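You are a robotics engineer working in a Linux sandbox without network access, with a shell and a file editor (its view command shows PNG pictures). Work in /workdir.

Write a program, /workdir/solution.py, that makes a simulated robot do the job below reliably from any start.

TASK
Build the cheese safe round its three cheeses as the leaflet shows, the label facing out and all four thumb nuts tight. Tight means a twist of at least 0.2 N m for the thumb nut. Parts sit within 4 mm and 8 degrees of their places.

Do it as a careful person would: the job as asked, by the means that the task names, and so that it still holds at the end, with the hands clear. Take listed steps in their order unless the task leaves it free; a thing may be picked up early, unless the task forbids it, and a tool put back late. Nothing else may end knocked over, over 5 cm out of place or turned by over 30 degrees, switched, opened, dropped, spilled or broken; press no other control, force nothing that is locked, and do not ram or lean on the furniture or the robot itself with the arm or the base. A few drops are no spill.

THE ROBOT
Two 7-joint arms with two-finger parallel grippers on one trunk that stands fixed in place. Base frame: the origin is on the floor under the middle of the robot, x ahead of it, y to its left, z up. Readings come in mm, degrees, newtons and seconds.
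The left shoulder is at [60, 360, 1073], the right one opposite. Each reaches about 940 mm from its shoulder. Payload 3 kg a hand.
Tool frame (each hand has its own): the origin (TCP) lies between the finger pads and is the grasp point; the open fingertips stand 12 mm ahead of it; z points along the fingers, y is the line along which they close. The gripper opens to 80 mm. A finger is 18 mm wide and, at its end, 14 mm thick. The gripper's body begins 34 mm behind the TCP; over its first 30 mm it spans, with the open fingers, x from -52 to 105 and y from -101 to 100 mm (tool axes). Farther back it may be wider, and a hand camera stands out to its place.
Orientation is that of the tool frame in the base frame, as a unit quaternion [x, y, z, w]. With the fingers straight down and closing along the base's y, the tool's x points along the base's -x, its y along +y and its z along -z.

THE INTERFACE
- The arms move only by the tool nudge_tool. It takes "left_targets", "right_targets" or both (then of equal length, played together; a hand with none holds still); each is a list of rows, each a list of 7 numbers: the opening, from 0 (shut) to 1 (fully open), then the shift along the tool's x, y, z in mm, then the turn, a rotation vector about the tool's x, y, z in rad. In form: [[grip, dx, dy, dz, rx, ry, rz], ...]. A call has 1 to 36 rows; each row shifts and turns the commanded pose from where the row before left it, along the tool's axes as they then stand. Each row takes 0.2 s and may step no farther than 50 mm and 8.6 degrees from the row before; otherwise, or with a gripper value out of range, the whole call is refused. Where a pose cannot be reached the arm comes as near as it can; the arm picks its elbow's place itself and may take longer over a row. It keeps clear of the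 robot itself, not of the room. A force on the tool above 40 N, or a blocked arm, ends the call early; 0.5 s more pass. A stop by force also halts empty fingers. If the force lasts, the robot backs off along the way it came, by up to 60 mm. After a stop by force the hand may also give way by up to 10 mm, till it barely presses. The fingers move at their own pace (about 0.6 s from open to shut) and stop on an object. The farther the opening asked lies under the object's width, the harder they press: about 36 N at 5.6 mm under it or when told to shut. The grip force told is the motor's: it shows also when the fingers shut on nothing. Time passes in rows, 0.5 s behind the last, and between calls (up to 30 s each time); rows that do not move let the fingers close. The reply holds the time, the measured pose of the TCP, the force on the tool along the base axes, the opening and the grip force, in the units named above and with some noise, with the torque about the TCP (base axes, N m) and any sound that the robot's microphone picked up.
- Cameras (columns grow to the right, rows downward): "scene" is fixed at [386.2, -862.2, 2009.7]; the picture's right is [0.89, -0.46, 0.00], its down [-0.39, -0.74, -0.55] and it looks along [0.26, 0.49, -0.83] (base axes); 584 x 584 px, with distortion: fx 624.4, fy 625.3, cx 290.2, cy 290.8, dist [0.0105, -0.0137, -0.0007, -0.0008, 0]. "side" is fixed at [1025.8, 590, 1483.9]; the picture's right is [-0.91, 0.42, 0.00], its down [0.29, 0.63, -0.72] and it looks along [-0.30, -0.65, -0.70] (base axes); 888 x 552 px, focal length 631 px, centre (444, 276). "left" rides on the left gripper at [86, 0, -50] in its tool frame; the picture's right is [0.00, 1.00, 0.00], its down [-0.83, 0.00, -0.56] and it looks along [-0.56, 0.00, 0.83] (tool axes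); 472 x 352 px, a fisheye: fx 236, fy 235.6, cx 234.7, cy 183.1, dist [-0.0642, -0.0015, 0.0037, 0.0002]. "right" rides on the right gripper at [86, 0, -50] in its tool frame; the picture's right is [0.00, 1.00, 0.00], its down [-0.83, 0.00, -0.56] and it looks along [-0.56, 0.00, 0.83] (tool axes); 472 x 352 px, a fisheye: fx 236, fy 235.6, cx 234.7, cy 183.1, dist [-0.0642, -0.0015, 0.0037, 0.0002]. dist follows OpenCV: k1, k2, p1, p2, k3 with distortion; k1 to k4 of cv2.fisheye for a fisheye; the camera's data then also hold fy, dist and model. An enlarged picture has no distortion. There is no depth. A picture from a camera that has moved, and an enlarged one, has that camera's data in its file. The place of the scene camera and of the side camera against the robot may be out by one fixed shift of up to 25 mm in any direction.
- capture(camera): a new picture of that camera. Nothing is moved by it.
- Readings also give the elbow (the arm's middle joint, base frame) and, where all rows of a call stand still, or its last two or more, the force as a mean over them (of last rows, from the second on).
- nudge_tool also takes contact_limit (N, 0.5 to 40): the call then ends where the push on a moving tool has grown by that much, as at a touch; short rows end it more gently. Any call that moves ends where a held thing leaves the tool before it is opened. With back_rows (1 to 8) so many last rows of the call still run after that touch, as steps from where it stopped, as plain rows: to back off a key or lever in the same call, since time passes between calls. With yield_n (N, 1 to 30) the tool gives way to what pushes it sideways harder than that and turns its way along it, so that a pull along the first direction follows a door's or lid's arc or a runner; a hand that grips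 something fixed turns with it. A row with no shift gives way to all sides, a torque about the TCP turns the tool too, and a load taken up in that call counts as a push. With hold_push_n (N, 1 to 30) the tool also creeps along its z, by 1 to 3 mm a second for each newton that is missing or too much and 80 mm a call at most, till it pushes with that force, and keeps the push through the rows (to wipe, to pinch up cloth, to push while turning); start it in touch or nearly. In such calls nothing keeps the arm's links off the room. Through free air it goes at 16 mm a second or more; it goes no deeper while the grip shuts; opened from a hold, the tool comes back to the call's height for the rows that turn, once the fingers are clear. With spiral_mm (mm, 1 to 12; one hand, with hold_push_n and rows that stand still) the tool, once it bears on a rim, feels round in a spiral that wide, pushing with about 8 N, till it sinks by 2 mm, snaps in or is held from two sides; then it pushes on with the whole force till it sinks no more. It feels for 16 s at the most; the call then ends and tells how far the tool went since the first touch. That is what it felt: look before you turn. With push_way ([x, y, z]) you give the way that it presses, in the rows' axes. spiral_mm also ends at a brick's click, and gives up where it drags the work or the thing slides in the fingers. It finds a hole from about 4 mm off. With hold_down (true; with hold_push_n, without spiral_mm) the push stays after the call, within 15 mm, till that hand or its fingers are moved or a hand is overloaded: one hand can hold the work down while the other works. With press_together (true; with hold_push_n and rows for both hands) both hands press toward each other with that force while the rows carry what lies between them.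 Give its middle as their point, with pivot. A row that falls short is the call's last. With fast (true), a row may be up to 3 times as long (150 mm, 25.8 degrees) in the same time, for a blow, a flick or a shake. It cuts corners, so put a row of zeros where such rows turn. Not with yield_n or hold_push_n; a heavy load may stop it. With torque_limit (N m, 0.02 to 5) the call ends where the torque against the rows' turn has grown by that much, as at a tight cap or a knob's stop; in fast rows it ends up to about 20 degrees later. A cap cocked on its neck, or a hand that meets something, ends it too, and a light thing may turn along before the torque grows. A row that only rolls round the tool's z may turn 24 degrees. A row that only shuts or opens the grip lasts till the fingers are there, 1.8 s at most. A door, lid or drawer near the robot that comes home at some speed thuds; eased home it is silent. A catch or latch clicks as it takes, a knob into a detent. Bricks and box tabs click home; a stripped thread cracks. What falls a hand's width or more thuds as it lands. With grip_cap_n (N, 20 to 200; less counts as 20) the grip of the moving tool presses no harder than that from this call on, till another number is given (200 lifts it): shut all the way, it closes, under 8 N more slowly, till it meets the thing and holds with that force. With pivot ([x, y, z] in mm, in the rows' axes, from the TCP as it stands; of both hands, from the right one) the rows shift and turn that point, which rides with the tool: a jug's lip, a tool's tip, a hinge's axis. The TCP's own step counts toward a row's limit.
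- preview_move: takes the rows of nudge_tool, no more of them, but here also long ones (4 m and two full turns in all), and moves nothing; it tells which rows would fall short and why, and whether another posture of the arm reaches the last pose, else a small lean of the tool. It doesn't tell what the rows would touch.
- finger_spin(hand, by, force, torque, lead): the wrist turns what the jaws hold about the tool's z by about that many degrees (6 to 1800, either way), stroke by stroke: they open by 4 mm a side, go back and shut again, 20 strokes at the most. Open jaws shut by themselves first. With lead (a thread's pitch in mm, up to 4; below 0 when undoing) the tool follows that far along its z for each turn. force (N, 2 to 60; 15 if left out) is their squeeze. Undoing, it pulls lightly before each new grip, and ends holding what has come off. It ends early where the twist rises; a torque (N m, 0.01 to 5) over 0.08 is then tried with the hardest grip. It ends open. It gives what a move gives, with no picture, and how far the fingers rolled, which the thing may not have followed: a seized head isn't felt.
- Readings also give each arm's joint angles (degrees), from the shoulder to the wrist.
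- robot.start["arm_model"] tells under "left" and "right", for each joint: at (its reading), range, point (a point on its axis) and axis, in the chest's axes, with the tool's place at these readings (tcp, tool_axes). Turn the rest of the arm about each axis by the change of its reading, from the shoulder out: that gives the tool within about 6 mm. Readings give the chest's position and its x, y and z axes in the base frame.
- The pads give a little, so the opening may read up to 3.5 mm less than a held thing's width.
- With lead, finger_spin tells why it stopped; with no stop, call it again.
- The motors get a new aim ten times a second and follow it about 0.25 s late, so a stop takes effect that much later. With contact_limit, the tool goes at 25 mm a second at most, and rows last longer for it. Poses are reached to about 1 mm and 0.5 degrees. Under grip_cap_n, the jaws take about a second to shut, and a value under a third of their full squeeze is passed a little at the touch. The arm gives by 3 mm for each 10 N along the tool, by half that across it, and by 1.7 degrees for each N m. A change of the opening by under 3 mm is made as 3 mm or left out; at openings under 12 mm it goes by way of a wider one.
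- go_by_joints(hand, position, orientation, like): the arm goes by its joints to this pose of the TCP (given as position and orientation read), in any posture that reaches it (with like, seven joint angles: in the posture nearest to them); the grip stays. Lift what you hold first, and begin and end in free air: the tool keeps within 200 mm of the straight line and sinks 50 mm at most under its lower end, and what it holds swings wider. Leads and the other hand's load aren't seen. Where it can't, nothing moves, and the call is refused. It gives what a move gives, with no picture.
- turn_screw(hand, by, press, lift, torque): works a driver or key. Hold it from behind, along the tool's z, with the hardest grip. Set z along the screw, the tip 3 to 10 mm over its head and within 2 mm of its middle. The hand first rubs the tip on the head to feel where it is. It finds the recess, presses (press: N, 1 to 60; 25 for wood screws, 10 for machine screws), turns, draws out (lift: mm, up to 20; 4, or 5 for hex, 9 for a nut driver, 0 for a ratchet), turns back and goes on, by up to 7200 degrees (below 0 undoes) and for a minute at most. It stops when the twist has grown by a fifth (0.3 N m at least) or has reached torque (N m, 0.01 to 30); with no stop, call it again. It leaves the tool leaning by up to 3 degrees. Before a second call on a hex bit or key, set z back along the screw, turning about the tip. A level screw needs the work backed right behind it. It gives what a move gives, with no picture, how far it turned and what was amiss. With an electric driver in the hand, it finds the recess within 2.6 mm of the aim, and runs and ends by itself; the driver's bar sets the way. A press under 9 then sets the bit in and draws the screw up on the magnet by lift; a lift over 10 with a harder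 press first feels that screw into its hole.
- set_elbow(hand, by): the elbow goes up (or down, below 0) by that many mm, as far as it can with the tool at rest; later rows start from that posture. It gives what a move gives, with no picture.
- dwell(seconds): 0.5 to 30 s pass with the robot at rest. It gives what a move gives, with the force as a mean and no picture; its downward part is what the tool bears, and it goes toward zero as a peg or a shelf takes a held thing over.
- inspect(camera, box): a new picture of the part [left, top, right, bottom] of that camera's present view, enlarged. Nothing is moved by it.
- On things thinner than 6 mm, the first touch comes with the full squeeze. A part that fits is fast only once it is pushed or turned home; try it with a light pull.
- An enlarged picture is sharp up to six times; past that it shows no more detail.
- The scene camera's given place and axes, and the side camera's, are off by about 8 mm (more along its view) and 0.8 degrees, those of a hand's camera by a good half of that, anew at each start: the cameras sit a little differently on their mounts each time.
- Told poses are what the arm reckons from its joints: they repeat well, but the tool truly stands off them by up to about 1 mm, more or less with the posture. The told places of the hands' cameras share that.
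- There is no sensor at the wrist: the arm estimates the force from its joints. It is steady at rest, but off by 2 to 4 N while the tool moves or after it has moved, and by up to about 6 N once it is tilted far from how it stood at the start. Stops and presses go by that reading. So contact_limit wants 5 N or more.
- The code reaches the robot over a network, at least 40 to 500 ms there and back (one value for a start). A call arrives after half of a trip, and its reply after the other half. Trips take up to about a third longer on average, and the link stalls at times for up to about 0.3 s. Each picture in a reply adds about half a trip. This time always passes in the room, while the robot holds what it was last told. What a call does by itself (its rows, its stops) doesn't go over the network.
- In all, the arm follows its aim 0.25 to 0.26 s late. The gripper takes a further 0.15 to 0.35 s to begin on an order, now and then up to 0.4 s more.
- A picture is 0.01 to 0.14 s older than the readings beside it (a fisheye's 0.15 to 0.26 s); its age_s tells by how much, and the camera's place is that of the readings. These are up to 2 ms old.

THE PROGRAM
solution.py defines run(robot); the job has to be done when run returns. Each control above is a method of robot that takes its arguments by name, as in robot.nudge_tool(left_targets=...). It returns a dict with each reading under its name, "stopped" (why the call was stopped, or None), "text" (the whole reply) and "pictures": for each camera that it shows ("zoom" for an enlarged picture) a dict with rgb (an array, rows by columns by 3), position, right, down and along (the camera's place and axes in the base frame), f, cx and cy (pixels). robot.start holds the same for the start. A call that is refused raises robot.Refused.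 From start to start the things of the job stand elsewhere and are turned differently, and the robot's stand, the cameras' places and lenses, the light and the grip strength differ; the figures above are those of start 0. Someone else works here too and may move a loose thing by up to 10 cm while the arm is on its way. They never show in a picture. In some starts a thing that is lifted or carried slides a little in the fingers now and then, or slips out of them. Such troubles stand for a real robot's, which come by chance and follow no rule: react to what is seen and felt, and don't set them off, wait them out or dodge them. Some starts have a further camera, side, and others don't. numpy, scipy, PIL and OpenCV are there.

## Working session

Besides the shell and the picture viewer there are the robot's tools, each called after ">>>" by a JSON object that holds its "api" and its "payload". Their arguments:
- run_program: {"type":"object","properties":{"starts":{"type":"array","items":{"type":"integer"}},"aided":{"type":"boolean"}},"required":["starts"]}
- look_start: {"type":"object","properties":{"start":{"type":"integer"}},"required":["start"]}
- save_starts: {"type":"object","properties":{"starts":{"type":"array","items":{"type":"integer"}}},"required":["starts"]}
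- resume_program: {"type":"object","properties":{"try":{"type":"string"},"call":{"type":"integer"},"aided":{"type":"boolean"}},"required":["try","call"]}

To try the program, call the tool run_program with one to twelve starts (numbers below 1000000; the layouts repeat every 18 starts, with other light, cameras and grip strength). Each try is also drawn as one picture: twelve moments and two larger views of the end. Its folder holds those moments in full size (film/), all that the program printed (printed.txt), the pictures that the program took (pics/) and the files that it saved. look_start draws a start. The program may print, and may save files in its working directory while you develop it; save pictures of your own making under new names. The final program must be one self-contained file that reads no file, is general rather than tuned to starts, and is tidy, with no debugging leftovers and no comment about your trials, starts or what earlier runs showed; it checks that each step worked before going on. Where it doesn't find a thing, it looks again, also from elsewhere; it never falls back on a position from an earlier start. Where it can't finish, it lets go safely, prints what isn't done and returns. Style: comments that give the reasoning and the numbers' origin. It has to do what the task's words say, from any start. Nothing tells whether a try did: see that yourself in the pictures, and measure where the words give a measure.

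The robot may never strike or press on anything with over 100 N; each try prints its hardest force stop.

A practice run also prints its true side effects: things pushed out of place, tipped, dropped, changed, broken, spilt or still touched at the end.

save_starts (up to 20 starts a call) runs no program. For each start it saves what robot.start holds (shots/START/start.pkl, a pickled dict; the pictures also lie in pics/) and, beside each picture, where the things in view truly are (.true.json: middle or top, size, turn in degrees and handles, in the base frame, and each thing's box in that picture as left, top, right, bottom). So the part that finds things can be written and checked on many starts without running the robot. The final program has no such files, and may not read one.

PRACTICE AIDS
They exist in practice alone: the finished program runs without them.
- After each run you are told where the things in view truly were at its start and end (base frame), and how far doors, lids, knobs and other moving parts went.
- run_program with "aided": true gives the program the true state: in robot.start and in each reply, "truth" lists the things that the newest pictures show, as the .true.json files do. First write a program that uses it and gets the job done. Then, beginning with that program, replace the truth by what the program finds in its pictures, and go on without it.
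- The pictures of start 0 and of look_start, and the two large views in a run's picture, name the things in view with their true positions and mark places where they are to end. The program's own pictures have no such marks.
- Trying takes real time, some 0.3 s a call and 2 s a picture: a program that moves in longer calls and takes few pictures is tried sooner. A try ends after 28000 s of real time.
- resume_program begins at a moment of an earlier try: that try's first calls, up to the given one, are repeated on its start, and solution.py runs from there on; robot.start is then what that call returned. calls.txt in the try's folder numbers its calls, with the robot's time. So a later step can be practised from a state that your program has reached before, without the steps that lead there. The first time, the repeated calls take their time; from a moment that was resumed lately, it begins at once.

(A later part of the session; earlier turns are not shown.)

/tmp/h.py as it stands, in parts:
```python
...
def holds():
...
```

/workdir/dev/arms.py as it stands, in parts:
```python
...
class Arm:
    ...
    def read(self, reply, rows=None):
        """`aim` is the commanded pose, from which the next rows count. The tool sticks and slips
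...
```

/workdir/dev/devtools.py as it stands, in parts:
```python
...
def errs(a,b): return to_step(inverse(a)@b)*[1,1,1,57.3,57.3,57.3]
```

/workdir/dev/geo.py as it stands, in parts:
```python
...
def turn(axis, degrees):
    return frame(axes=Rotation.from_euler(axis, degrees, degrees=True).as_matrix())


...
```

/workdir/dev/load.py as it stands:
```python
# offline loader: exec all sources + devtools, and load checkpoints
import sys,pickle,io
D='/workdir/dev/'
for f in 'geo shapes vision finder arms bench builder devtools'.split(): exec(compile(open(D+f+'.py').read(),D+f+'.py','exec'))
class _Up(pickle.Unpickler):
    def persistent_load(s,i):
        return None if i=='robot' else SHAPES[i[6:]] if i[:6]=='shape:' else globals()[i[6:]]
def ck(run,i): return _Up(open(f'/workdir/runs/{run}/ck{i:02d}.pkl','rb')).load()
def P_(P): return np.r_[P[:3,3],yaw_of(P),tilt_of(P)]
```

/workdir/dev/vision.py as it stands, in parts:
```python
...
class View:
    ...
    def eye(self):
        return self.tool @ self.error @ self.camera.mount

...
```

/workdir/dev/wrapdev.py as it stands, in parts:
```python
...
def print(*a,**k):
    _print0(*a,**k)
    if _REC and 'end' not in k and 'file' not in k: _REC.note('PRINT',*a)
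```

```bash
cd /workdir; cat dev/finder.py; cat /tmp/strip.py; cat /tmp/h.py; cat dev/x2.py
```

```text
# ----------------------------------------------------------------------------
# Finding parts whose places are not known
# ----------------------------------------------------------------------------

# Tone and its spread for each material, measured against the table's tone in
# the same camera, which cancels that camera's colour cast and brightness.
COLOURS = {
    "table": ((0.0, 0.0, 0.0), (0.07, 0.07, 0.9)),
    "wood": ((0.35, -0.19, -0.03), (0.07, 0.1, 0.4)),
    "pale wood": ((0.27, -0.07, 0.36), (0.08, 0.09, 0.4)),
    "cream": ((0.14, 0.11, 0.47), (0.08, 0.08, 0.35)),
    "blue": ((-0.15, 0.31, 0.0), (0.13, 0.15, 0.5)),
    "brass": ((0.32, -0.85, 0.0), (0.2, 0.4, 0.9)),
    "white": ((0.12, 0.19, 0.62), (0.09, 0.1, 0.3)),
    "grey": ((0.11, 0.21, -0.05), (0.07, 0.08, 0.3)),
    "orange": ((0.45, -0.36, 0.26), (0.09, 0.11, 0.3)),
    "dark": ((0.11, 0.24, -0.6), (0.08, 0.1, 0.35)),
}


def tone(rgb):
    """Red against green, blue against green, and green, as logarithms."""
    red, green, blue = np.moveaxis(np.log(rgb + 4), -1, 0)
    return np.stack([red - green, blue - green, green], -1)


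def learn_table_tone(view):
    """The table's tone is the commonest one where the table lies in the picture."""
    seen = apply(inverse(view.eye()), lattice((*TABLE_AREA[0], TABLE), (*TABLE_AREA[1], TABLE), 12))
    tones = tone(view.colours(to_pixels(view.lens, seen[view.shows(seen)])[None])[0])
    alike = np.linalg.norm(tones[:, None, :2] - tones[None, ::10, :2], axis=2) < 0.04
    view.camera.table_tone = np.median(tones[alike[:, alike.sum(0).argmax()]], 0)


def likeness(view, rgb, colour):
    middle, width = COLOURS[colour]
    # In a bright picture the colour's red may lie beyond what the sensor can show.
    red, blue, green = view.camera.table_tone + middle
    expected = tone(np.minimum(np.exp(green + np.array([red, 0, blue])) - 4, 245))
    return np.exp(-0.5 * (((tone(rgb) - expected) / width) ** 2).sum(-1))


def colour_share(views, points, colour, others=()):
    """How much the points show this colour, over the views in which nothing hides them; None if none does."""
    values = []
    for view in views:
        eye = view.eye()
        seen = apply(inverse(eye), points)
        keep = view.shows(seen)
        for other in others:
            into = inverse(eye @ view.seen_pose(other))
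            keep &= ~blocked(apply(into, eye[:3, 3]), apply(into, points), other.shape.bulk)
        if keep.any():
            values.append(likeness(view, view.colours(to_pixels(view.lens, seen[keep])[None])[0], colour))
    return float(np.concatenate(values).mean()) if values else None


class Overhead:
    """All views laid onto one level plane. What lies in that plane agrees
    between them; what lies above or below it smears."""

    def __init__(self, views, height, low, high, pitch, colour):
        xs, ys = np.arange(low[0], high[0], pitch), np.arange(low[1], high[1], pitch)
        self.grid = np.stack(np.meshgrid(xs, ys, height, indexing="ij"), -1)[:, :, 0]
        size = self.grid.shape[:2]
        total, self.colour, self.edges = np.full(size, 1e-9), np.zeros(size), np.zeros((8, *size))
        for view in views:
            seen = apply(inverse(view.eye()), self.grid.reshape(-1, 3))
            pixels = to_pixels(view.lens, seen).reshape(*size, 2)
            distance = np.linalg.norm(seen, axis=1).reshape(size)
            # Near and steep views count most.
            weight = view.usable(pixels) * (seen[:, 2].reshape(size) > 5) * (view.eye()[2, 3] - height) / distance ** 4
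            weight *= view.lens["f"] * 1e6
            if weight.max() <= 0:
                continue
            rgb = view.colours(pixels)
            shades = cv2.GaussianBlur(np.log(rgb + 15), (0, 0), 0.7)
            by_x, by_y = np.gradient(shades, axis=(0, 1))
            for k, angle in enumerate(np.arange(8) * np.pi / 8):
                across = np.linalg.norm(by_x * np.cos(angle) + by_y * np.sin(angle), axis=2)
                along = np.linalg.norm(by_y * np.cos(angle) - by_x * np.sin(angle), axis=2)
                strength = np.maximum(across - along, 0)
                self.edges[k] += weight * cv2.dilate(strength / (strength + 0.06), np.ones((2, 2)))
            self.colour += weight * np.sqrt(likeness(view, rgb, colour))
            total += weight
        self.colour, self.edges = (self.colour / total) ** 2, self.edges / total


def top_face(shape, attitude):
    """Height, inner points, rim points and rim headings of the face that a part shows from above."""
    height = shape.top + attitude[2, 3]
    if not len(shape.boxes):
        headings = np.arange(24) * np.pi / 12
        rim = shape.high[0] * np.column_stack([np.cos(headings), np.sin(headings)])
        return height, np.vstack([0.7 * rim, 0.35 * rim[::2]]), rim, headings
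    points, directions = apply(attitude, shape.points), shape.directions @ attitude[:3, :3].T
    inner = apply(attitude, skin_of(grown(shape.boxes, -2.0), 4.0))
    if tilt_of(attitude) > 1:
        height = points[:, 2].max()
    inner = inner[np.abs(inner[:, 2] + 2 - height) < 0.5, :2]
    inner = inner[np.linalg.norm(inner, axis=1) >= shape.bore]
    level = np.flatnonzero((np.abs(points[:, 2] - height) < 0.5) & (np.abs(directions[:, 2]) < 0.1))
    level = level[::1 + len(level) // 120]
    headings = np.arctan2(directions[level, 1], directions[level, 0]) + np.pi / 2
    return height, inner[np.linspace(0, len(inner) - 1, 41).astype(int)], points[level, :2], headings


def candidates(views, shape, low, high, count, attitude=np.eye(4)):
    """Likely poses within an area, best first: the part's colour inside its top
    face, edges along that face's rim, and other colours round it and in its bore."""
    height, inner, rim, headings = top_face(shape, attitude)
    half = np.abs(rim).max(0)
    radius, pitch = np.linalg.norm(half), 3.0 if half.min() > 30 else 2.0
    ring = along_edges(rectangle(*(half + 7), 0), half.sum() / 8)[0][:, :2]
    border = int((radius + 12) / pitch) + 1
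    plane = Overhead(views, TABLE + height, np.subtract(low, border * pitch), np.add(high, border * pitch),
                     pitch, shape.colour)
    width = plane.colour.shape[1]
    colour, edges = plane.colour.ravel(), plane.edges.reshape(8, -1)
    core = 2 * int(half.min() / pitch) + 1
    cells = np.argwhere(cv2.blur(plane.colour, (core, core))[border:-border, border:-border] > 0.15) + border
    cells = cells @ (width, 1)
    yaws = np.arange(0, shape.period, min(np.degrees(2 * pitch / radius), 10)) if len(shape.boxes) else [0.0]
    hollow = 1 - colour[cells] if shape.bore and tilt_of(attitude) < 1 else 1.0

    def at(points, yaw, among):
        return among[:, None] + np.rint(points @ turn("z", yaw)[:2, :2].T / pitch).astype(int) @ (width, 1)

    scores = np.zeros((len(yaws), len(cells)))
    for row, yaw in zip(scores, yaws):
        filled = hollow * colour[at(inner, yaw, cells)].mean(1) * (1 - 0.8 * colour[at(ring, yaw, cells)].mean(1))
        best = np.argsort(-filled)[:1500]
        bins = np.rint((headings + np.radians(yaw)) * 8 / np.pi).astype(int) % 8
        row[best] = filled[best] * edges[bins, at(rim, yaw, cells[best])].mean(1) ** 2
    poses, places = [], plane.grid.reshape(-1, 3)[cells, :2]
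    while len(poses) < count and scores.size and scores.max() > 0.003:
        row, column = np.unravel_index(scores.argmax(), scores.shape)
        pose = placed(*places[column], TABLE, yaws[row])
        poses.append(pose @ attitude)
        scores[:, (np.abs((places - places[column]) @ pose[:2, :2]) < 0.8 * half + 8).all(1)] = 0
    return poses


def nearest_turn(pose, yaw, period):
    """The same placing of a part that repeats every `period` degrees, turned as near to `yaw` as it can be."""
    return pose @ turn("z", period * round(wrap(yaw - yaw_of(pose)) / period))


def sighting(view, part):
    """The edges of a board in the view of a camera that may sit far off its told place."""
    best, best_support = None, 0.72
    # A camera that sits higher or lower sees the board smaller or larger.
    for lift in (0, -6, 6, -12, 12, -18, 18):
        for pose in candidates([view], part.shape, part.place[:2] - 50, part.place[:2] + 50, 1, shift(z=lift)):
            seen = Part(part.kind, nearest_turn(pose, yaw_of(part.pose), 180))
            found = fit([view], {seen: UNBOUND}, reach=6, widths=(3, 2, 1.2, 0.8, 0.6))[seen]
            if found > best_support:
                best, best_support = traces_of([view], [seen], [], 0.6)[0], found
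                best.part = part
        if best_support > 0.86:
            break
    return best


def calibrate(traces):
    """Find how the cameras sit on the hands from sightings of the base and the
    roof. Returns the sightings that agree with each other."""
    traces = list(traces)
    while traces:
        priors = {t.part: (t.part.pose, STANDING) for t in traces}
        for window in (300, 30, 3):
            for trace in traces:
                trace.window = window
            solve(traces, priors, calibrate=True)
        worst = max(traces, key=lambda t: np.linalg.norm(t.view.error[:3, 3]))
        if np.linalg.norm(worst.view.error[:3, 3]) < 1.0:    # the arm itself errs by up to 1 mm
            break
        traces.remove(worst)
    return traces
from scipy.ndimage import gaussian_filter1d
class EndFace:
    ANGLES = np.arange(3.0, 58.0, 0.05)
    def __init__(self, view, panel):
        self.eye = view.camera.mount[:3, 3]
        half = panel.shape.high[0]
        self.end = half * np.sign(panel.pose[0, 0])
        eye = apply(inverse(panel.pose), self.eye)
        rays = np.column_stack([-np.sin(np.radians(self.ANGLES)), 0 * self.ANGLES, np.cos(np.radians(self.ANGLES))]) @ panel.pose[:3, :3]
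        to_end = np.clip((self.end - eye[0]) / rays[:, 0], 0, 190) 
        to_end[to_end==0]=190
        middle = (eye + rays * np.maximum(to_end, (PANEL_HEIGHT - eye[2]) / rays[:, 2])[:, None]) * (1, 0, 1)
        pixels = np.array([to_pixels(view.lens, apply(view.seen_pose(panel), middle + (0, y, 0))) for y in np.linspace(-1.2, 1.2, 9)])
        self.shade = np.log(view.colours(pixels).mean(0) + 15)
        self.slope = gaussian_filter1d(self.shade, 3, axis=0, order=1) / 0.05
    def angle(self, pose, z):
        x, _, z = apply(pose, (self.end, 0, z)) - self.eye
        return np.degrees(np.arctan2(-x, z))
exec(open('/workdir/dev/load.py').read())
class C: pass
def holds():
    out=[]
    for s,c,k,sup,at,d in pickle.load(open('/tmp/holds.pkl','rb')):
        v=View.__new__(View); v.lens=d['lens']; v.rgb=d['rgb'].astype('f4'); v.tool=d['tool']; v.fingers=d['fingers']; v.error=np.eye(4)
        v.camera=C(); v.camera.mount=d['mount']; v.camera.hand='right'
        P=from_step(at/[1,1,1,57.3,57.3,57.3])@turn('x',180)
        out.append((s,c,k,v,P))
    return out
def EXTRA(b):
    arm=b.right; R=b.robot; base=b.base; N=R.note
    key=int(round(R.start['left_position'][0]*10)); 
    off={5571:0.0}.get(key,None)
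    import os,re
    S=int(re.search(r'start(\d+)',os.getcwd()).group(1)) if 'start' in os.getcwd() else key
    off=[0,0.8,1.5,2.2,0,1.0][S%6]; N('S',S,os.getcwd(),'off',off)
    def roll(deg,dz=0): 
        n=int(np.ceil(abs(deg)/23.9)); return [[arm.opening/80,0,0,dz/n,0,0,float(np.radians(deg/n))]]*n
    nut=min(b.all_of('nut'),key=lambda p:np.linalg.norm(p.place-arm.shoulder))
    y0=arm.easy_yaw(nut.place)
    side=Part('nut',nut.pose,shape=RodEnd(rounds=[(0,0,[(12.3,1),(12.3,12)])],spacing=.7))
    views=[]
    for yaw in (y0-90,y0,y0+90):
        b.travel(arm,tool_pose(*nut.place[:2],TABLE+59,yaw),38); views.append(b.enlarged(arm,apply(nut.pose,nut.shape.skin),8))
        if len(views)==1: b.look(arm,[nut]); side.pose=nut.pose
    for vs in (views[:2],views[1:],views): fit(vs,{side:STANDING_ROUND},[],3)
    fit(views,{nut:spread(10,10,3,.1,.1,.01)},[],3)
    nut.pose=placed(*side.place[:2],TABLE,y0+90); g=Grip(tool_pose(0,0,15,0),25,16)
    b.reach_round(arm,nut.pose@g.pose,g); b.close_on(arm,nut,g); N('held',_e(np.eye(4),nut.pose@turn('x',180)))
    b.enlarged(arm,apply(b.pose_of(nut),nut.shape.skin),6)
    b.lift(arm,15)
    rod=min(RODS,key=lambda r:np.linalg.norm(apply(base.pose,(*r,0))-arm.shoulder))
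    tip=Part('rod end',base.pose@shift(*rod,ROD_TOP)); y0=arm.easy_yaw(tip.place)
    for it in range(2):
        views=[]
        for yaw in (y0+45,y0+135):
            b.travel(arm,b.tool_for(arm,placed(*tip.place,yaw),22)); views.append(b.enlarged(arm,apply(tip.pose,tip.shape.skin),10))
        fit(views,{tip:STANDING_ROUND},[],6)
    b.enlarged(arm,apply(b.pose_of(nut),nut.shape.skin),6)
    def rel(): return np.r_[b.pose_of(nut)[:3,3]-tip.place,arm.force]
    def probe(dx):
        T=placed(*tip.place,y0+135)@shift(0,dx)
        b.move({arm:[b.tool_for(arm,T,3)]},settle=1); f0=arm.force
        b.play({arm:arm.rows([b.tool_for(arm,T,-3)],1.0)+arm.still(3)}); N('PROBE',dx,rel(),arm.force-f0)
    if S%6>=4:
        for dx in (3,2.2,1.5,.8,0,-1.5,-2.2): probe(dx)
    probe(off)
    b.enlarged(arm,apply(b.pose_of(nut),nut.shape.skin),10)
    b.play({arm:roll(270)+arm.still(2)}); N('TURNED',rel())
    b.enlarged(arm,apply(b.pose_of(nut),nut.shape.skin),10)
    b.play({arm:arm.rows([raised(arm.aim,5)],1.0)+arm.still(3)}); N('PULLED',rel())
    b.play({arm:arm.rows([raised(arm.aim,-2.5)],1.0)+arm.still(3)}); N('BACK',rel())
    for k in range(5):
        arm.opening=33; rows=arm.still(1)+roll(-270); arm.opening=0; rows+=arm.still(1)
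        b.play({arm:rows}); N('REGRIP',rel(),arm.width)
        if arm.width<20: break
        b.enlarged(arm,apply(b.pose_of(nut),nut.shape.skin),10)
        b.play({arm:roll(270)+arm.still(2)},torque_limit=0.3); N('TURNED',rel(),R.last.get('heard'))
        b.enlarged(arm,apply(b.pose_of(nut),nut.shape.skin),10)
        b.play({arm:arm.rows([raised(arm.aim,-.75)],1.0)})
    arm.opening=38; b.play({arm:arm.still(1)}); b.lift(arm,25); b.enlarged(arm,apply(tip.pose,nut.shape.skin),14)
```

```bash
cd /workdir; cat dev/build.py dev/fake.py dev/wrapdev.py dev/rec.py dev/load.py dev/devtools.py dev/lg
```

```text
#!/usr/bin/env python3
"""build.py [final] [stop=N] [resume=RUN:step] [skip=a,b] [extra=file]"""
import sys,pickle,base64,pickletools,io
D='/workdir/dev/'; A=dict((a.split('=',1)+[''])[:2] for a in sys.argv[1:])
src=''.join(open(D+f+'.py').read() for f in 'geo shapes vision finder arms bench builder'.split())
if 'final' not in A:
    res='None'
    if 'resume' in A:
        run,i=A['resume'].split(':'); raw=open(f'/workdir/runs/{run}/ck{int(i):02d}.pkl','rb').read()
        f=io.BytesIO(raw)
        for op,_,_ in pickletools.genops(f): pass
        n=pickle.load(f); res=repr((int(i),n,base64.b64encode(raw).decode())); print('resume at call',n)
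    src+=open(D+'rec.py').read()+open(D+'wrapdev.py').read()
    src+=f"RESUME={res}\nSTOP={A.get('stop',99)}\nSKIP={A.get('skip','').split(',')}\nEXTRA=None\n"
    if 'extra' in A: src+=open(D+A['extra']).read()
open('/workdir/solution.py','w').write(src); compile(src,'solution.py','exec')
#!/usr/bin/env python3
"""Kinematic smoke test of solution.py (dev build): blank pictures, fits pretend to succeed."""
import sys,os,pickle,copy,json,glob,time
import numpy as np
from scipy.spatial.transform import Rotation as R
S=int(sys.argv[1]); os.makedirs('/tmp/fake%d'%S,exist_ok=True); os.chdir('/tmp/fake%d'%S)
G={'__name__':'sol'}; 
import types; M=types.ModuleType('sol'); sys.modules['sol']=M; G=M.__dict__
exec(compile(open('/workdir/solution.py').read(),'solution.py','exec'),G)
exec(open('/workdir/dev/devtools.py').read(),G)
globals().update({k:v for k,v in G.items() if k not in('print','__name__')})
class Fake:
    class Refused(Exception): pass
    def __init__(s):
        s.start=pickle.load(open(f'/workdir/shots/{S}/start.pkl','rb')); s.t=0
        s.P={h:frame(s.start[h+'_position'],R.from_quat(s.start[h+'_orientation']).as_matrix()) for h in('left','right')}
        s.mount={h:inverse(s.P[h])@told_pose(s.start['pictures'][h]) for h in s.P}
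        s.w={h:80. for h in s.P}; s.g={h:0 for h in s.P}; s.n=0; s.pics=0
    def rep(s,**k):
        r=dict(clock=s.t,stopped=None,text='',pictures={})
        for h,P in s.P.items():
            r.update({h+'_position':list(P[:3,3]),h+'_orientation':list(R.from_matrix(P[:3,:3]).as_quat()),h+'_gripper_width':s.w[h],h+'_grip_force':s.g[h],h+'_contact_force':[0,0,0],h+'_moment':[0,0,0],h+'_joint angles':[0]*7})
        r.update(k); return r
    def nudge_tool(s,left_targets=None,right_targets=None,**o):
        for h,rows in(('left',left_targets),('right',right_targets)):
            if not rows: continue
            assert 1<=len(rows)<=36
            for r in rows:
                assert 0<=r[0]<=1 and np.linalg.norm(r[1:4])<=50 and np.degrees(np.linalg.norm(r[4:]))<=(24 if not any(r[1:6]) else 8.6),r
                s.P[h]=s.P[h]@from_step(np.array(r[1:]))
            w=80*rows[-1][0]; s.w[h]=w; s.g[h]=0
            if WIDTH[h] is not None:
                if w<WIDTH[h]: s.w[h]=WIDTH[h]; s.g[h]=30
                else: WIDTH[h]=None
            a=getattr(B[0],h)
            if a.spare_reach(s.P[h][:3,3],s.P[h][:3,2])<0: print('  !! out of reach',h,a.stance(s.P[h]))
        s.t+=.2*len(left_targets or right_targets)+.8; s.n+=1
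        return s.rep()
    def pic(s,h):
        p=dict(s.start['pictures'][h]); E=s.P[h]@s.mount[h]
        p.update(position=E[:3,3],right=E[:3,0],down=E[:3,1],along=E[:3,2]); s.t+=.5; s.pics+=1
        return p
    def capture(s,camera): return s.rep(pictures={camera:s.pic(camera)})
    def inspect(s,camera,box): return s.rep(pictures={'zoom':s.pic(camera)})
    def dwell(s,seconds): s.t+=seconds; return s.rep()
    def finger_spin(s,hand,by,**k):
        s.P[hand]=s.P[hand]@shift(z=k.get('lead',0)*by/360); s.t+=30; return s.rep()
WIDTH={'left':None,'right':None}; B=[None]
_c0=Bench.close_on
def close_on(s,arm,part,grip): WIDTH[arm.name]=grip.width; return _c0(s,arm,part,grip)
Bench.close_on=close_on
f0=G['fit']
def fit_(views,freedoms,*a,**k):
    b={p:p.pose for p in freedoms}
    if 'real' in sys.argv: f0(views,freedoms,*a,**k)
    for p in b: p.pose=b[p]
    return {p:1. for p in b}
G['fit']=fit_; G['fit_held']=lambda *a:1.
def survey(s):
    B[0]=s; s.parts=[p for p in truth_parts(S) if p.kind in SHAPES]
    for p in s.parts:
        if p.kind in('base','roof','rack') : p.pose=nearest_turn(p.pose,-90,180)
        if 'cheese' in p.kind: goat=p; p.pose=placed(*p.place,-90)
    nuts=s.all_of('nut')
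    while len(s.all_of('nut'))<4: s.parts.append(Part('nut',shift(0,40*len(s.all_of('nut'))-160)@nuts[0].pose))
    s.parts+=[Part('stand',p.pose@shift(z=-8)) for p in s.all_of(*PANELS)]
    for a in s.arms: a.camera.table_tone=np.array([0,0,5.])
Builder.survey=survey
r=Fake(); t=time.time(); G['run'](r); print('\nsim',r.t,'moves',r.n,'pics',r.pics,'cpu',time.time()-t)
print(''.join(l for l in open('log.txt').read().split('EXC')[1:]))
import os as _os
np.set_printoptions(suppress=True,precision=2,linewidth=200)
_REC=None
def _e(a,b): return to_step(inverse(a)@b)*[1,1,1,57.3,57.3,57.3]
def _p(P): return np.r_[P[:3,3],yaw_of(P),tilt_of(P)]
def _overlay(view,parts,others):
    im=view.rgb.clip(0,255).astype('u1').copy()
    for t in traces_of([view],parts,others,0.6):
        good=t.weight*(np.abs(t.linearise()[0])<np.maximum(.5*t.scale,.7))>.3
        for q,g in zip(t.pixels,good): cv2.circle(im,(int(q[0]*16),int(q[1]*16)),9,(0,255,255) if g else (255,0,255),-1,cv2.LINE_AA,4)
    return im
_fit0=fit
def fit(views,freedoms,others=(),*a,**k):
    before={p:p.pose for p in freedoms}
    r=_fit0(views,freedoms,others,*a,**k)
    if _REC and 'widths' not in k and not (len(views)==1 and a==() and k.get('reach')==0):
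        for p in freedoms: _REC.note('  fit',p.kind,p.hand or '','sup %.2f'%r[p],'d',_e(before[p],p.pose),'at',to_step(inverse(before[p]@inverse(before[p]))@p.pose@turn('x',180))*[1,1,1,57.3,57.3,57.3] if p.hand else _p(p.pose))
        if views and _REC.n>_SURVEYED[0]:
            ims=[cv2.resize(_overlay(v,list(freedoms),list(dict.fromkeys([*others,*freedoms]))),(472,472)) for v in views]
            _os.makedirs('ov',exist_ok=True); cv2.imwrite(f'ov/{_REC.n:04d}_{list(freedoms)[0].kind.split()[0]}.jpg',np.hstack(ims)[...,::-1],[1,88])
    return r
_SURVEYED=[0]
_held0=fit_held
def fit_held(view,part,sigma,others):
    p0=part.pose; r=_held0(view,part,sigma,others)
    if _REC:
        _REC.note('  hold',part.kind,'sup %.2f'%r,'d(tool)',_e(np.eye(4),part.pose@inverse(p0)),'at',_e(np.eye(4),part.pose@turn('x',180)))
        _os.makedirs('ov',exist_ok=True); cv2.imwrite(f'ov/{_REC.n:04d}_hold_{part.kind.split()[0]}.jpg',cv2.resize(_overlay(view,[part],others),(472,472))[...,::-1],[1,88])
    return r
_play0=Rig.play
def _play(s,rows,**o):
    r=_play0(s,rows,**o)
    _REC.note('play',*[f'{a.name[0]}{len(q)} {a.stance(a.pose)} w{a.width} g{s.robot.last.get(a.name+"_grip_force")} F{a.force} M{np.array(s.robot.last[a.name+"_moment"])}' for a,q in rows.items()],o or '')
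    return r
Rig.play=_play
class _Pk(_pickle.Pickler):
    def persistent_id(s,o):
        if isinstance(o,Recorder): return 'robot'
        if isinstance(o,Shape):
            for k,v in SHAPES.items():
                if v is o: return 'shape:'+k
        if isinstance(o,type) and globals().get(o.__name__) is o: return 'class:'+o.__name__
class _Up(_pickle.Unpickler):
    def persistent_load(s,i):
        return _REC if i=='robot' else SHAPES[i[6:]] if i[:6]=='shape:' else globals()[i[6:]]
def run(robot):
    global _REC
    robot=_REC=Recorder(robot); first=0
    if RESUME:
        import io,base64
        first,n0,blob=RESUME; b=_Up(io.BytesIO(base64.b64decode(blob))).load(); robot.n=n0
        if 'left_position' in robot.start:
            for a in b.arms: a.read(robot.start)
    else: b=Builder(robot)
    steps=b.steps()
    try:
        for i,(name,step) in enumerate(steps):
            if i<first or name in SKIP: continue
            if i>=STOP: break
            with open(f'ck{i:02d}.pkl','wb') as f: _Pk(f).dump(b); _pickle.dump(robot.n,f)
            robot.note('=====',i,name); t=robot.clock
            _SURVEYED[0]=10**9 if i==0 else 0
            b.carry_out(step)
            print(i,name,'%.0f'%(robot.clock-t),end='; ')
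        with open(f'ck{i if i>=STOP else i+1:02d}.pkl','wb') as f: _Pk(f).dump(b); _pickle.dump(robot.n,f)
        if EXTRA: EXTRA(b)
    except Exception as e:
        robot.note('EXC',_traceback.format_exc()); print('\nFAILED',name,repr(e))
        b.stand_down()
_print0=print
def print(*a,**k):
    _print0(*a,**k)
    if _REC and 'end' not in k and 'file' not in k: _REC.note('PRINT',*a)


# ---------------------------------------------------------------- dev wrapper
import pickle as _pickle, time as _time, traceback as _traceback
class Recorder:
    def __init__(s, robot):
        s._r=robot; s.start=robot.start; s.Refused=robot.Refused; s.n=0; s.clock=robot.start.get('clock',0)
        s.f=open('record.pkl','wb'); s.log=open('log.txt','w'); s._dump('start',{},robot.start)
    def _dump(s,name,kw,r):
        if isinstance(r,dict):
            r=dict(r); r['pictures']={c:{**{k:v for k,v in p.items() if k!='rgb'},'png':cv2.imencode('.png',p['rgb'])[1]} for c,p in r.get('pictures',{}).items()}
        _pickle.dump((name,kw,r),s.f); s.f.flush()
    def note(s,*a):
        print(f'[{s.n} {s.clock:.0f}]',*a,file=s.log); s.log.flush()
    def __getattr__(s,name):
        def call(**kw):
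            try: r=getattr(s._r,name)(**kw)
            except s.Refused as e:
                s.n+=1; s._dump(name,kw,str(e)); s.note('REFUSED',name,e); raise
            s.n+=1; s.clock=r.get('clock',s.clock); s._dump(name,kw,r); s.last=r
            if r.get('stopped'): s.note('stopped',name,r['stopped'][:110])
            return r
        return call
# offline loader: exec all sources + devtools, and load checkpoints
import sys,pickle,io
D='/workdir/dev/'
for f in 'geo shapes vision finder arms bench builder devtools'.split(): exec(compile(open(D+f+'.py').read(),D+f+'.py','exec'))
class _Up(pickle.Unpickler):
    def persistent_load(s,i):
        return None if i=='robot' else SHAPES[i[6:]] if i[:6]=='shape:' else globals()[i[6:]]
def ck(run,i): return _Up(open(f'/workdir/runs/{run}/ck{i:02d}.pkl','rb')).load()
def P_(P): return np.r_[P[:3,3],yaw_of(P),tilt_of(P)]
import pickle, json, glob, time
np.set_printoptions(suppress=True,precision=2,linewidth=160)
def load_view(path,cams):
    p,r=pickle.load(open(path,'rb'))
    h='left' if np.linalg.norm(p['position']-r['left_position'])<110 else 'right'
    return View(p,cams[h],frame(r[h+'_position'],Rotation.from_quat(r[h+'_orientation']).as_matrix()),r[h+'_gripper_width'])
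KIND={'cheese safe base':'base','grooved post':'post','slatted rack':'rack','long gauze panel':'long panel','short gauze panel':'short panel','labelled gauze panel':'labelled panel','cheese safe roof':'roof','thumb nut':'nut'}
def truth_parts(s):
    T={}
    for f in glob.glob(f'/workdir/shots/{s}/pics/*.true.json'):
        for t in json.load(open(f))['things']: T[(t['name'],tuple(t['centre']))]=t
    out=[]
    for t in T.values():
        k=KIND.get(t['name'],t['name']); P=placed(*t['centre'][:2],t['foot_top_z'][0],t['yaw'])
        if k=='labelled panel': P=P@shift(y=5.5)
        out.append(Part(k,P))
    return out
def overlay(view,parts,others=(),scale=1):
    im=cv2.resize(view.rgb.clip(0,255).astype('u1'),None,fx=scale,fy=scale,interpolation=cv2.INTER_CUBIC)
    for t in traces_of([view],parts,list(parts)+list(others),0.6):
        good=t.weight*(np.abs(t.linearise()[0])<np.maximum(.5*t.scale,.7))>.3
        for q,g in zip((t.pixels+.5)*scale-.5,good): cv2.circle(im,(int(q[0]*16),int(q[1]*16)),11,(0,255,255) if g else (255,0,255),-1,cv2.LINE_AA,4)
    return im
def sheet(ims,out,cols=4):
    h=max(i.shape[0] for i in ims);w=max(i.shape[1] for i in ims);cols=min(cols,len(ims))
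    W=np.zeros((h*((len(ims)+cols-1)//cols),w*cols,3),'u1')
    for k,i in enumerate(ims): W[k//cols*h:k//cols*h+i.shape[0],k%cols*w:k%cols*w+i.shape[1]]=i
    cv2.imwrite(out,W[...,::-1])
def load_record(d):
    out=[]
    with open(d+'/record.pkl','rb') as f:
        while True:
            try: n,kw,r=pickle.load(f)
            except Exception: break
            out.append((n,kw,r))
    return out
def decoded(r):
    r=dict(r); r['pictures']={c:{**{k:v for k,v in p.items() if k!='png'},'rgb':cv2.imdecode(p['png'],1)} for c,p in r['pictures'].items()}
    return r
def views_of(d,cams,only=None,off=0):
    V={}; last=None
    for i,(n,kw,r) in enumerate(load_record(d)):
        if isinstance(r,str): continue
        if 'left_position' in r: last=r
        if n in('capture','inspect') and (only is None or i+off in only):
            h=kw['camera']
            if h not in cams: continue
            p=list(decoded(r)['pictures'].values())[0]
            V[i+off]=View(p,cams[h],last[h+'_gripper_width'])
    return V
def errs(a,b): return to_step(inverse(a)@b)*[1,1,1,57.3,57.3,57.3]
#!/bin/bash
# lg RUN from to [width]
awk "/===== $2 /{p=1} /===== $3 /{p=0} p" /workdir/runs/$1/log.txt | grep '^\[' | sed 's/{.contact_limit.: \([0-9]*\).0}/CL\1/; s/stopped nudge_tool.*as was asked.*/STOP/; s/ M\[[^]]*\]//g; s/  */ /g' | cut -c1-${4:-150}
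```

```bash
cd /workdir; ls runs; ls /tmp/*.py /tmp/*.pkl 2>/dev/null; cat runs/012_start11/printed.txt | head -30; dev/lg 012_start11 12 13 170 | head -70
```

```text
002_start0
003_start0
004_start0
005_start0
005_start11
005_start12
005_start14
005_start2
005_start5
006_start0
007_start0
007_start1
007_start10
007_start13
007_start15
007_start16
007_start3
007_start4
007_start6
007_start7
007_start8
007_start9
008_start0
008_start13
009_start13
010_start13
011_start0
011_start1
011_start11
011_start2
011_start3
011_start5
012_start0
012_start1
012_start11
012_start2
012_start3
012_start5
013_start0
013_start1
013_start2
013_start3
013_start4
013_start5
/tmp/a.py
/tmp/h.py
/tmp/holds.pkl
/tmp/m.py
/tmp/mount0.pkl
/tmp/mount1.pkl
/tmp/mount10.pkl
/tmp/mount11.pkl
/tmp/mount12.pkl
/tmp/mount13.pkl
/tmp/mount14.pkl
/tmp/mount15.pkl
/tmp/mount16.pkl
/tmp/mount2.pkl
/tmp/mount3.pkl
/tmp/mount4.pkl
/tmp/mount5.pkl
/tmp/mount6.pkl
/tmp/mount7.pkl
/tmp/mount8.pkl
/tmp/mount9.pkl
/tmp/nf.py
/tmp/rt.py
/tmp/strip.py
/tmp/t.py
0 look round 15; 1 clear the roof out of the way 28; 2 bring the base within reach 0; 3 rack 22; 4 slide the base to the work place 14; 5 goat cheese 18; 6 ashed cheese 20; 7 washed cheese 18; 8 post 1 34; 9 post 2 35; 10 post 3 58; 11 post 4 45; 12 long panel 44; 13 short panel 54; 14 short panel 45; 15 labelled panel 47; 16 roof 22; Starting the step again: the nut doesn't sit right.
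Starting the step again: the nut doesn't sit right.
Starting the step again: the nut can't be made out from close by.
Starting the step again: the nut doesn't sit right.
Starting the step again: the nut doesn't sit in the fingers as it did.
Starting the step again: the nut doesn't sit in the fingers as it did.

FAILED nut 1 Failure('it went wrong six times')
[237 305] ===== 12 long panel
[238 308] play l10 [785.3 313.3 891.7 142.28 -45.23 -0.43] w18.9 g0.0 F[2.9 0.3 1.4] r6 [ 479.7 -419.8 1060.3 179.89 -0.11 -0.11] w38.9 g0.1 F[-0.2 -0.1 0.1] 
[239 308] fit long panel sup 0.93 d [-2.69 -4.51 -0.3 -0.05 0.05 1.43] at [875.89 250.33 747.24 144.11 0.08]
[240 309] play l1 [796.1 308.4 883.4 143.97 -44.82 -0.24] w18.9 g0.0 F[1.8 2.7 1.5] 
[241 311] play l8 [815.5 294.4 859.9 143.87 -44.94 -0.2 ] w18.9 g0.1 F[0.3 0. 1.9] CL7
[242 312] play l1 [815.4 294.3 859.9 143.83 -44.81 -0.3 ] w6.4 g44.2 F[-0.1 -0.3 1.8] 
[243 315] play l8 [815.7 294. 891.5 143.83 -44.81 -0.3 ] w6.4 g44.1 F[ 0.7 -1.3 0.4] CL7
[244 318] play l15 [560.2 54.1 902.1 90.15 -44.82 0.15] w6.4 g44.1 F[ 2.1 -1.2 1.1] 
[245 321] play r8 [ 535.1 -129.9 982.3 204.96 0.2 -0.16] w18.9 g0.0 F[-0.8 -1.3 0.1] 
[247 323] play r10 [560.7 -66. 952.9 269.84 -0.24 -0.08] w18.9 g0.0 F[-1.2 -0.8 0.3] 
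[248 323] fit long panel sup 0.68 d [ 3.14 0.2 0.38 -0.28 -0.39 -0.02] at [559.85 -17.57 789.83 90.02 0.37]
[249 324] play r1 [558.9 -63.3 930.4 269.84 -0.16 -0. ] w18.9 g0.0 F[-0.8 0.3 0.5] 
[250 326] play r6 [559.7 -62.9 908.1 269.84 -0.24 -0.08] w18.9 g0.2 F[0.3 0.4 1.1] CL7
[251 327] play r1 [559.7 -63.1 907.9 270.16 -0.24 0.41] w5.7 g44.2 F[-1.4 1.5 0.8] 
[252 328] play l1 [560.3 54.1 902.3 90.21 -44.72 0.09] w19.4 g0.0 F[ 1.1 -2.3 -0.3] 
[253 330] play l3 [559.8 87.1 934.4 90.21 -44.72 0.09] w19.4 g0.0 F[ 1.5 -1.5 0.4] 
[254 334] play r16 [ 789.6 -496.5 1038. 265.06 0.25 -0.07] w5.7 g44.0 F[-0.5 0.3 -0.2] l14 [ 479.6 420.6 1058.6 179.66 -0.12 0.46] w19.4 g0.0 F[ 0.2 -0.1 -0.1] 
[255 334] hold long panel sup 0.94 d(tool) [ 0.26 0.33 -0.21 -0.32 -0.21 0.1 ] at [ -45.2 0.9 117.88 0.45 -0.49 -179.92]
[256 334] fit base sup 0.77 d [ 0.54 0.11 0.28 -0.02 -0.08 -0.13] at [ 678.02 -443.16 740.14 -95.16 0.09]
[258 334] fit post sup 0.89 d [ 1.15 1. -0.19 0.04 -0.01 -2. ] at [ 739.38 -542.84 754.07 83.43 0.04]
[258 334] fit post sup 1.00 d [ 0.48 0.89 -0.07 0. 0.01 -0.15] at [ 756.25 -354.36 753.91 174.52 0.01]
[259 336] play r5 [ 744.3 -493.5 1016.9 265.06 0.32 0.18] w5.7 g43.9 F[ 0.8 -0.6 -0.9] 
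[260 336] hold long panel sup 0.93 d(tool) [ 0.23 0.08 -0.34 0.02 -0.12 -0.11] at [-45.22 1.02 117.44 -0.64 0.47 180. ]
[261 337] play r2 [ 744.8 -493. 1005.7 265.06 0.31 0.34] w5.7 g44.0 F[-0.6 -0.5 0.4] 
[262 339] play r4 [ 744.9 -492.9 992.5 265.06 0.32 0.18] w5.7 g44.0 F[-0.1 0.4 -0.2] CL7
[263 339] hold long panel sup 0.91 d(tool) [0.03 0.02 0.01 0.02 0.14 0.02] at [ -44.9 0.98 117.56 0.42 -0.44 -180. ]
[264 344] play r24 [ 745.2 -493.9 878.7 265.06 0.23 0.25] w5.7 g44.1 F[-1.5 -0.1 4.9] CL7
[265 346] play r1 [ 745.1 -494.1 877.7 265.06 0.23 0.25] w18.7 g0.0 F[-0.1 -0.2 0.7] 
[266 347] play r2 [ 745.4 -493. 922.7 265.05 0.63 0.51] w18.7 g0.1 F[-0.2 0.4 0.2] 
[267 349] play r9 [ 748.1 -449. 945.6 325.7 0.18 -0.19] w18.7 g0.1 F[-0.7 0.1 0.5] 
[268 349] fit long panel sup 0.86 d [-0.72 -1.2 1.39 0.12 -0.06 -0.19] at [ 749.05 -449.42 761.5 84.8 0.13]
```

```bash
cd /workdir; dev/lg 012_start11 8 9 170 | head -70; dev/lg 012_start11 16 17 170 | head -50
```

```text
[111 134] ===== 8 post 1
[112 139] play r19 [623.4 127.5 909.5 302.1 0.06 -0.1 ] w38.5 g0.1 F[-0.4 0. 0.3] 
[113 139] fit post sup 0.94 d [-0.34 -0.23 -0.1 0.03 -0.02 -0.88] at [622.22 127.88 739.61 -58.78 0.04]
[114 140] play r1 [622.9 127.7 887.5 301.18 0.1 0.06] w38.5 g0.0 F[-1.4 1. 0.9] 
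[115 142] play r6 [622.9 127.9 864.7 301.18 0.1 0.06] w38.5 g0.0 F[-0.4 -0.5 1.6] CL7
[116 144] play r1 [622.9 127.9 864.8 301.18 0.1 0.06] w26.0 g44.2 F[-0.4 -0.5 1.6] 
[117 144] play r1 [622.7 127.6 879.1 301.18 0.16 -0.04] w26.0 g44.1 F[-0.9 0.1 0.6] 
[118 152] play r34 [ 739.4 -543.2 1044.4 85.38 -0.09 0.24] w26.0 g43.6 F[-0.3 -0.2 0. ] 
[119 152] hold post sup 1.00 d(tool) [-0.42 0.12 -0.69 0.01 -0.02 -0.07] at [ -1.02 0.1 124.5 0.01 -0.1 -0.07]
[120 152] fit base sup 0.86 d [ 0.44 1.17 -0.2 0.11 -0.08 -0.57] at [ 678.91 -443.08 739.7 -95.55 0.13]
[121 153] play r2 [ 739.3 -544.2 1034. 84.41 0.41 -0.06] w26.0 g44.5 F[-0.5 0.3 -0.3] 
[122 155] play r4 [ 739.5 -543.4 1021.7 84.41 0.41 -0.06] w26.0 g43.8 F[-0.7 0. 1.1] CL7
[123 155] hold post sup 0.99 d(tool) [-0.03 0.01 -0.01 0.02 0.09 -0.05] at [ -0.86 0.07 124.49 0.03 -0.02 -0.12]
[124 161] play r28 [ 739.5 -543.7 887.4 84.32 0.32 0.02] w26.0 g44.6 F[-0.5 0.8 -0.1] CL7
[125 162] play r2 [ 739.5 -543.6 887.5 84.41 0.32 0.02] w26.0 g43.7 F[-0.4 0.8 -0.1] 
[126 163] STOP
[126 163] play r3 [ 740.1 -543. 885. 84.41 -0.01 0.16] w26.0 g44.1 F[0.1 0.3 0.7] CL7
[127 164] play r1 [ 740.1 -542.9 901.7 84.41 0.15 0.17] w26.0 g44.0 F[-0.2 -0.5 0. ] 
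[128 164] hold post sup 0.96 d(tool) [-0.37 -0. 0.05 -0.02 0.2 -0.05] at [ -0.95 0.14 124.55 -0.01 0.1 -0.12]
[129 165] play r2 [ 739.4 -543. 887. 84.32 -0.08 -0.08] w26.0 g44.3 F[ 0.5 0.5 -0.3] 
[130 166] play r3 [ 739.8 -542.9 879.2 84.32 -0.07 -0.25] w26.0 g43.8 F[0.4 0. 3.4] CL7
[131 166] hold post sup 0.95 d(tool) [-0.02 0.03 -0.01 0.01 -0.14 -0.09] at [ -1.27 0.14 124.54 0.01 -0.04 -0.21]
[132 167] play r1 [ 739.4 -543.1 878. 84.32 -0.07 -0.25] w38.9 g0.1 F[0.5 0.2 1.4] 
[133 168] play r2 [ 739.9 -543. 924.2 84.41 -0.15 -0.17] w38.9 g0.1 F[0.2 0.1 0.8] 
[134 168] fit post sup 0.99 d [ 0.09 -1.09 -0.33 -0.14 0.03 0.6 ] at [ 740.46 -544.4 753.63 85.05 0.14]
[369 495] ===== 16 roof
[370 498] play r13 [ 678.4 -443. 995.5 265.06 -0. 0. ] w79.9 g0.0 F[-0.9 -0.4 0. ] 
[371 498] fit base sup 0.88 d [-0.19 -0.38 -0.41 0.09 -0.07 -0.04] at [ 677.87 -442.84 739.8 -95.12 0.11]
[372 501] play r12 [ 679.9 -690.3 837. 179.89 -0.11 0.23] w28.8 g0.0 F[-1.4 0.1 0.8] 
[373 501] fit roof sup 0.93 d [ 0.7 0.5 -0.84 0. -0.03 -0.12] at [ 679.29 -690.67 739.41 179.78 0.03]
[374 502] play r2 [ 679.8 -690. 791. 179.89 -0.23 0.11] w28.8 g0.1 F[-0.5 0.2 0.5] 
[375 504] play r6 [ 679.7 -689.8 766.3 179.89 -0.23 0.11] w28.8 g0.0 F[-1.2 0.7 1.4] CL7
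[376 505] play r1 [ 679.6 -689.8 766.4 179.89 0.23 0.11] w16.1 g43.9 F[-0.9 1.3 2. ] 
[377 506] play r1 [ 679.7 -690. 780.9 179.89 0.34 -0.11] w16.1 g43.5 F[-0.2 -0.8 -2.3] 
[378 510] play r17 [ 678. -442.6 947.6 264.49 0.07 0.25] w16.1 g43.7 F[-0.1 0.6 -2.8] 
[379 510] hold roof sup 0.92 d(tool) [-0.54 0.05 -1.06 -0.12 -0.16 0.21] at [-0.41 0.11 25.93 -0.12 -0.36 0.21]
[380 512] play r2 [ 678.2 -442.8 936.9 265.06 0.23 0.25] w16.1 g43.8 F[-0.5 0.6 -2.1] 
[381 513] play r4 [ 677.6 -443.4 923.4 265.06 0.23 0.25] w16.1 g43.8 F[-0.6 0. -2.3] CL7
[382 513] hold roof sup 0.93 d(tool) [-0.02 -0.07 0.02 0.07 0.02 -0.17] at [-0.43 0.01 25.96 -0.06 -0.35 0.04]
[383 514] play r4 [ 677.6 -442.8 910.1 265.06 0.23 0.25] w16.1 g44.2 F[-0.6 -0.6 -1. ] CL7
[384 516] play r1 [ 677.7 -442.9 910.2 265.06 0.23 0.25] w29.0 g0.1 F[ 0.1 -0.2 1.5] 
[385 517] play r3 [ 676.9 -442.6 980.2 265.06 0.23 0.25] w29.0 g0.0 F[0.2 0.1 1.5] 
[386 517] fit roof sup 0.92 d [ 0.22 1.22 -0.46 -0.37 -0.12 -0.01] at [ 678.86 -442.96 883.34 -95.14 0.39]
```

```bash
cd /workdir; cat /tmp/t.py; cat /tmp/a.py | head -60; python3 -c "
exec(open('/tmp/h.py').read())
H=holds()
print(len(H))
for s,c,k,v,P in H: print(s,c,k,errs(np.eye(4),P@turn('x',180)), v.rgb.shape)
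" | awk 'NR==1 || NR%3==0' | head -50
```

```text
for f in ('geo','shapes','vision','finder','devtools'): exec(open(f'/workdir/dev/{f}.py').read())
ims=[]
for s in (0,1,3,4,6,7,8,9,10,13,15,16):
    V,cams=views_of(f'/workdir/runs/007_start{s}',only=[2,3,10,11,16,17,23,24,30,31])
    learn_table_tone(V[2]); learn_table_tone(V[3])
    m=pickle.load(open(f'/tmp/mount{s}.pkl','rb'))
    for h in cams: cams[h].mount=m[h]
    best=0
    for v in V.values():
        best=np.maximum(best,Overhead([v],740,(480,-820),(1080,620),3,'table').colour)
    ims.append(np.dstack([best*255]*3).astype('u1'))
    f=best>.4; xs=np.arange(480,1080,3); ys=np.arange(-820,620,3)
    print(s,xs[np.argmax(f[:,40:440].mean(1)>.5)],ys[np.argmax(f[30:100].mean(0)>.5)],ys[::-1][np.argmax(f[30:100].mean(0)[::-1]>.5)])
sheet(ims,'/tmp/a.png',3)
exec(open('/workdir/dev/load.py').read())
for s in (0,1,3,5,11):
  R=load_record(f'/workdir/runs/012_start{s}')
  for h in('left','right'):
    J=[(i,np.array(r[h+'_joint angles']),r[h+'_position'],r[h+'_elbow']) for i,(n,kw,r) in enumerate(R) if not isinstance(r,str) and h+'_targets' in kw]
    A=np.array([j for _,j,_,_ in J]); print(s,h,'min',A.min(0).round(),'max',A.max(0).round())
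    if (s,h) in((0,'right'),(11,'left')):
        for (i,j,p,e),(i0,j0,_,_) in zip(J[1:],J):
            if np.abs(j-j0)[:3].max()>15 and i>(330 if s==0 else 225) and i<450: print('    ',i,j.round(),np.round(p),np.round(e))
print({k:[j['range'] for j in v['joints']] if 'joints' in v else v.keys() for k,v in R[0][2]['arm_model'].items()})
120
0 409 long panel [-45.27   0.42 117.97   0.04  -0.26   0.42] (472, 472, 3)
0 440 short panel [-21.12   0.65 119.52  -0.09  -0.22   0.19] (472, 472, 3)
0 471 short panel [-13.66   2.45 121.19  -0.83   2.65  -0.11] (472, 472, 3)
0 478 short panel [-35.24   1.89 115.64  -0.81  -8.02  -0.14] (472, 472, 3)
0 485 short panel [-70.78   1.21  98.63  -0.32 -26.56  -0.31] (472, 472, 3)
0 502 short panel [-87.42   2.44  82.21  -0.91 -36.92  -0.42] (472, 472, 3)
0 517 short panel [-86.35   0.21  83.21  -0.17 -36.29   0.1 ] (472, 472, 3)
0 530 short panel [-86.4   -0.67  82.91   0.27 -36.37   0.27] (472, 472, 3)
0 540 short panel [-85.85   0.04  84.     0.01 -35.94   0.22] (472, 472, 3)
0 551 short panel [-86.58  -0.15  83.26   0.06 -36.45   0.33] (472, 472, 3)
0 564 short panel [-86.56  -0.08  83.43   0.01 -36.42   0.34] (472, 472, 3)
1 274 long panel [-42.11   0.34 119.52   2.02   0.2  179.89] (472, 472, 3)
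1 287 long panel [ -57.     -0.46  111.61    9.68   -0.26 -179.4 ] (472, 472, 3)
1 299 long panel [ -61.19   -1.2   108.52   13.49    0.18 -178.95] (472, 472, 3)
1 307 long panel [ -79.35   -1.6    96.07   29.35    0.5  -177.13] (472, 472, 3)
1 338 short panel [ -20.11    1.58  114.29    0.6    -1.55 -179.92] (472, 472, 3)
1 350 short panel [ -19.99    1.85  113.83    0.74   -1.83 -179.8 ] (472, 472, 3)
3 246 long panel [-44.9    0.54 117.42  -0.23  -0.2    0.41] (472, 472, 3)
3 277 short panel [-19.15   0.22 117.27  -0.06   0.04   0.14] (472, 472, 3)
3 308 short panel [-19.16   0.81 117.38  -0.35  -0.42   0.13] (472, 472, 3)
3 318 short panel [-18.98   0.03 116.37   0.02  -0.66   0.14] (472, 472, 3)
3 331 short panel [-14.07   0.03 118.69  -0.     1.53   0.23] (472, 472, 3)
3 343 short panel [-20.4   -0.24 115.52   0.14  -1.51   0.22] (472, 472, 3)
5 264 long panel [-37.87  -0.1  122.53  -0.05   3.3    0.36] (472, 472, 3)
5 274 long panel [-40.02   0.55 119.55  -0.13   1.87   0.08] (472, 472, 3)
5 302 short panel [-19.62   0.95 117.96  -0.31   0.03  -0.08] (472, 472, 3)
5 313 short panel [-17.69   1.77 116.18  -0.49   0.29  -0.56] (472, 472, 3)
5 326 short panel [-13.08   1.86 117.23  -0.6    1.99  -0.39] (472, 472, 3)
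5 337 short panel [-22.77   2.11 113.15  -0.37  -2.93  -1.09] (472, 472, 3)
5 349 short panel [-14.99   2.19 117.49  -0.53   0.75  -0.73] (472, 472, 3)
5 361 short panel [-19.31   2.11 113.17  -0.58  -1.44  -0.59] (472, 472, 3)
5 372 short panel [-18.18   1.88 112.99  -0.37  -1.    -0.75] (472, 472, 3)
5 383 short panel [-21.83   2.16 111.95  -0.49  -2.93  -0.81] (472, 472, 3)
5 396 short panel [-22.04   2.33 111.74  -0.45  -3.09  -1.04] (472, 472, 3)
5 410 short panel [-23.15   1.95 110.96  -0.4   -3.83  -0.73] (472, 472, 3)
11 260 long panel [-45.22   1.02 117.44  -0.64   0.47 180.  ] (472, 472, 3)
11 291 short panel [ -14.36    0.85  119.09   -4.24   -0.6  -179.87] (472, 472, 3)
11 299 short panel [-19.86   0.8  116.56  -0.3    0.42 179.92] (472, 472, 3)
11 330 short panel [ -21.05    0.79  116.79    0.68   -0.48 -179.98] (472, 472, 3)
11 361 labelled panel [-45.12   0.55 117.12  -0.53   0.07 179.85] (472, 472, 3)
```

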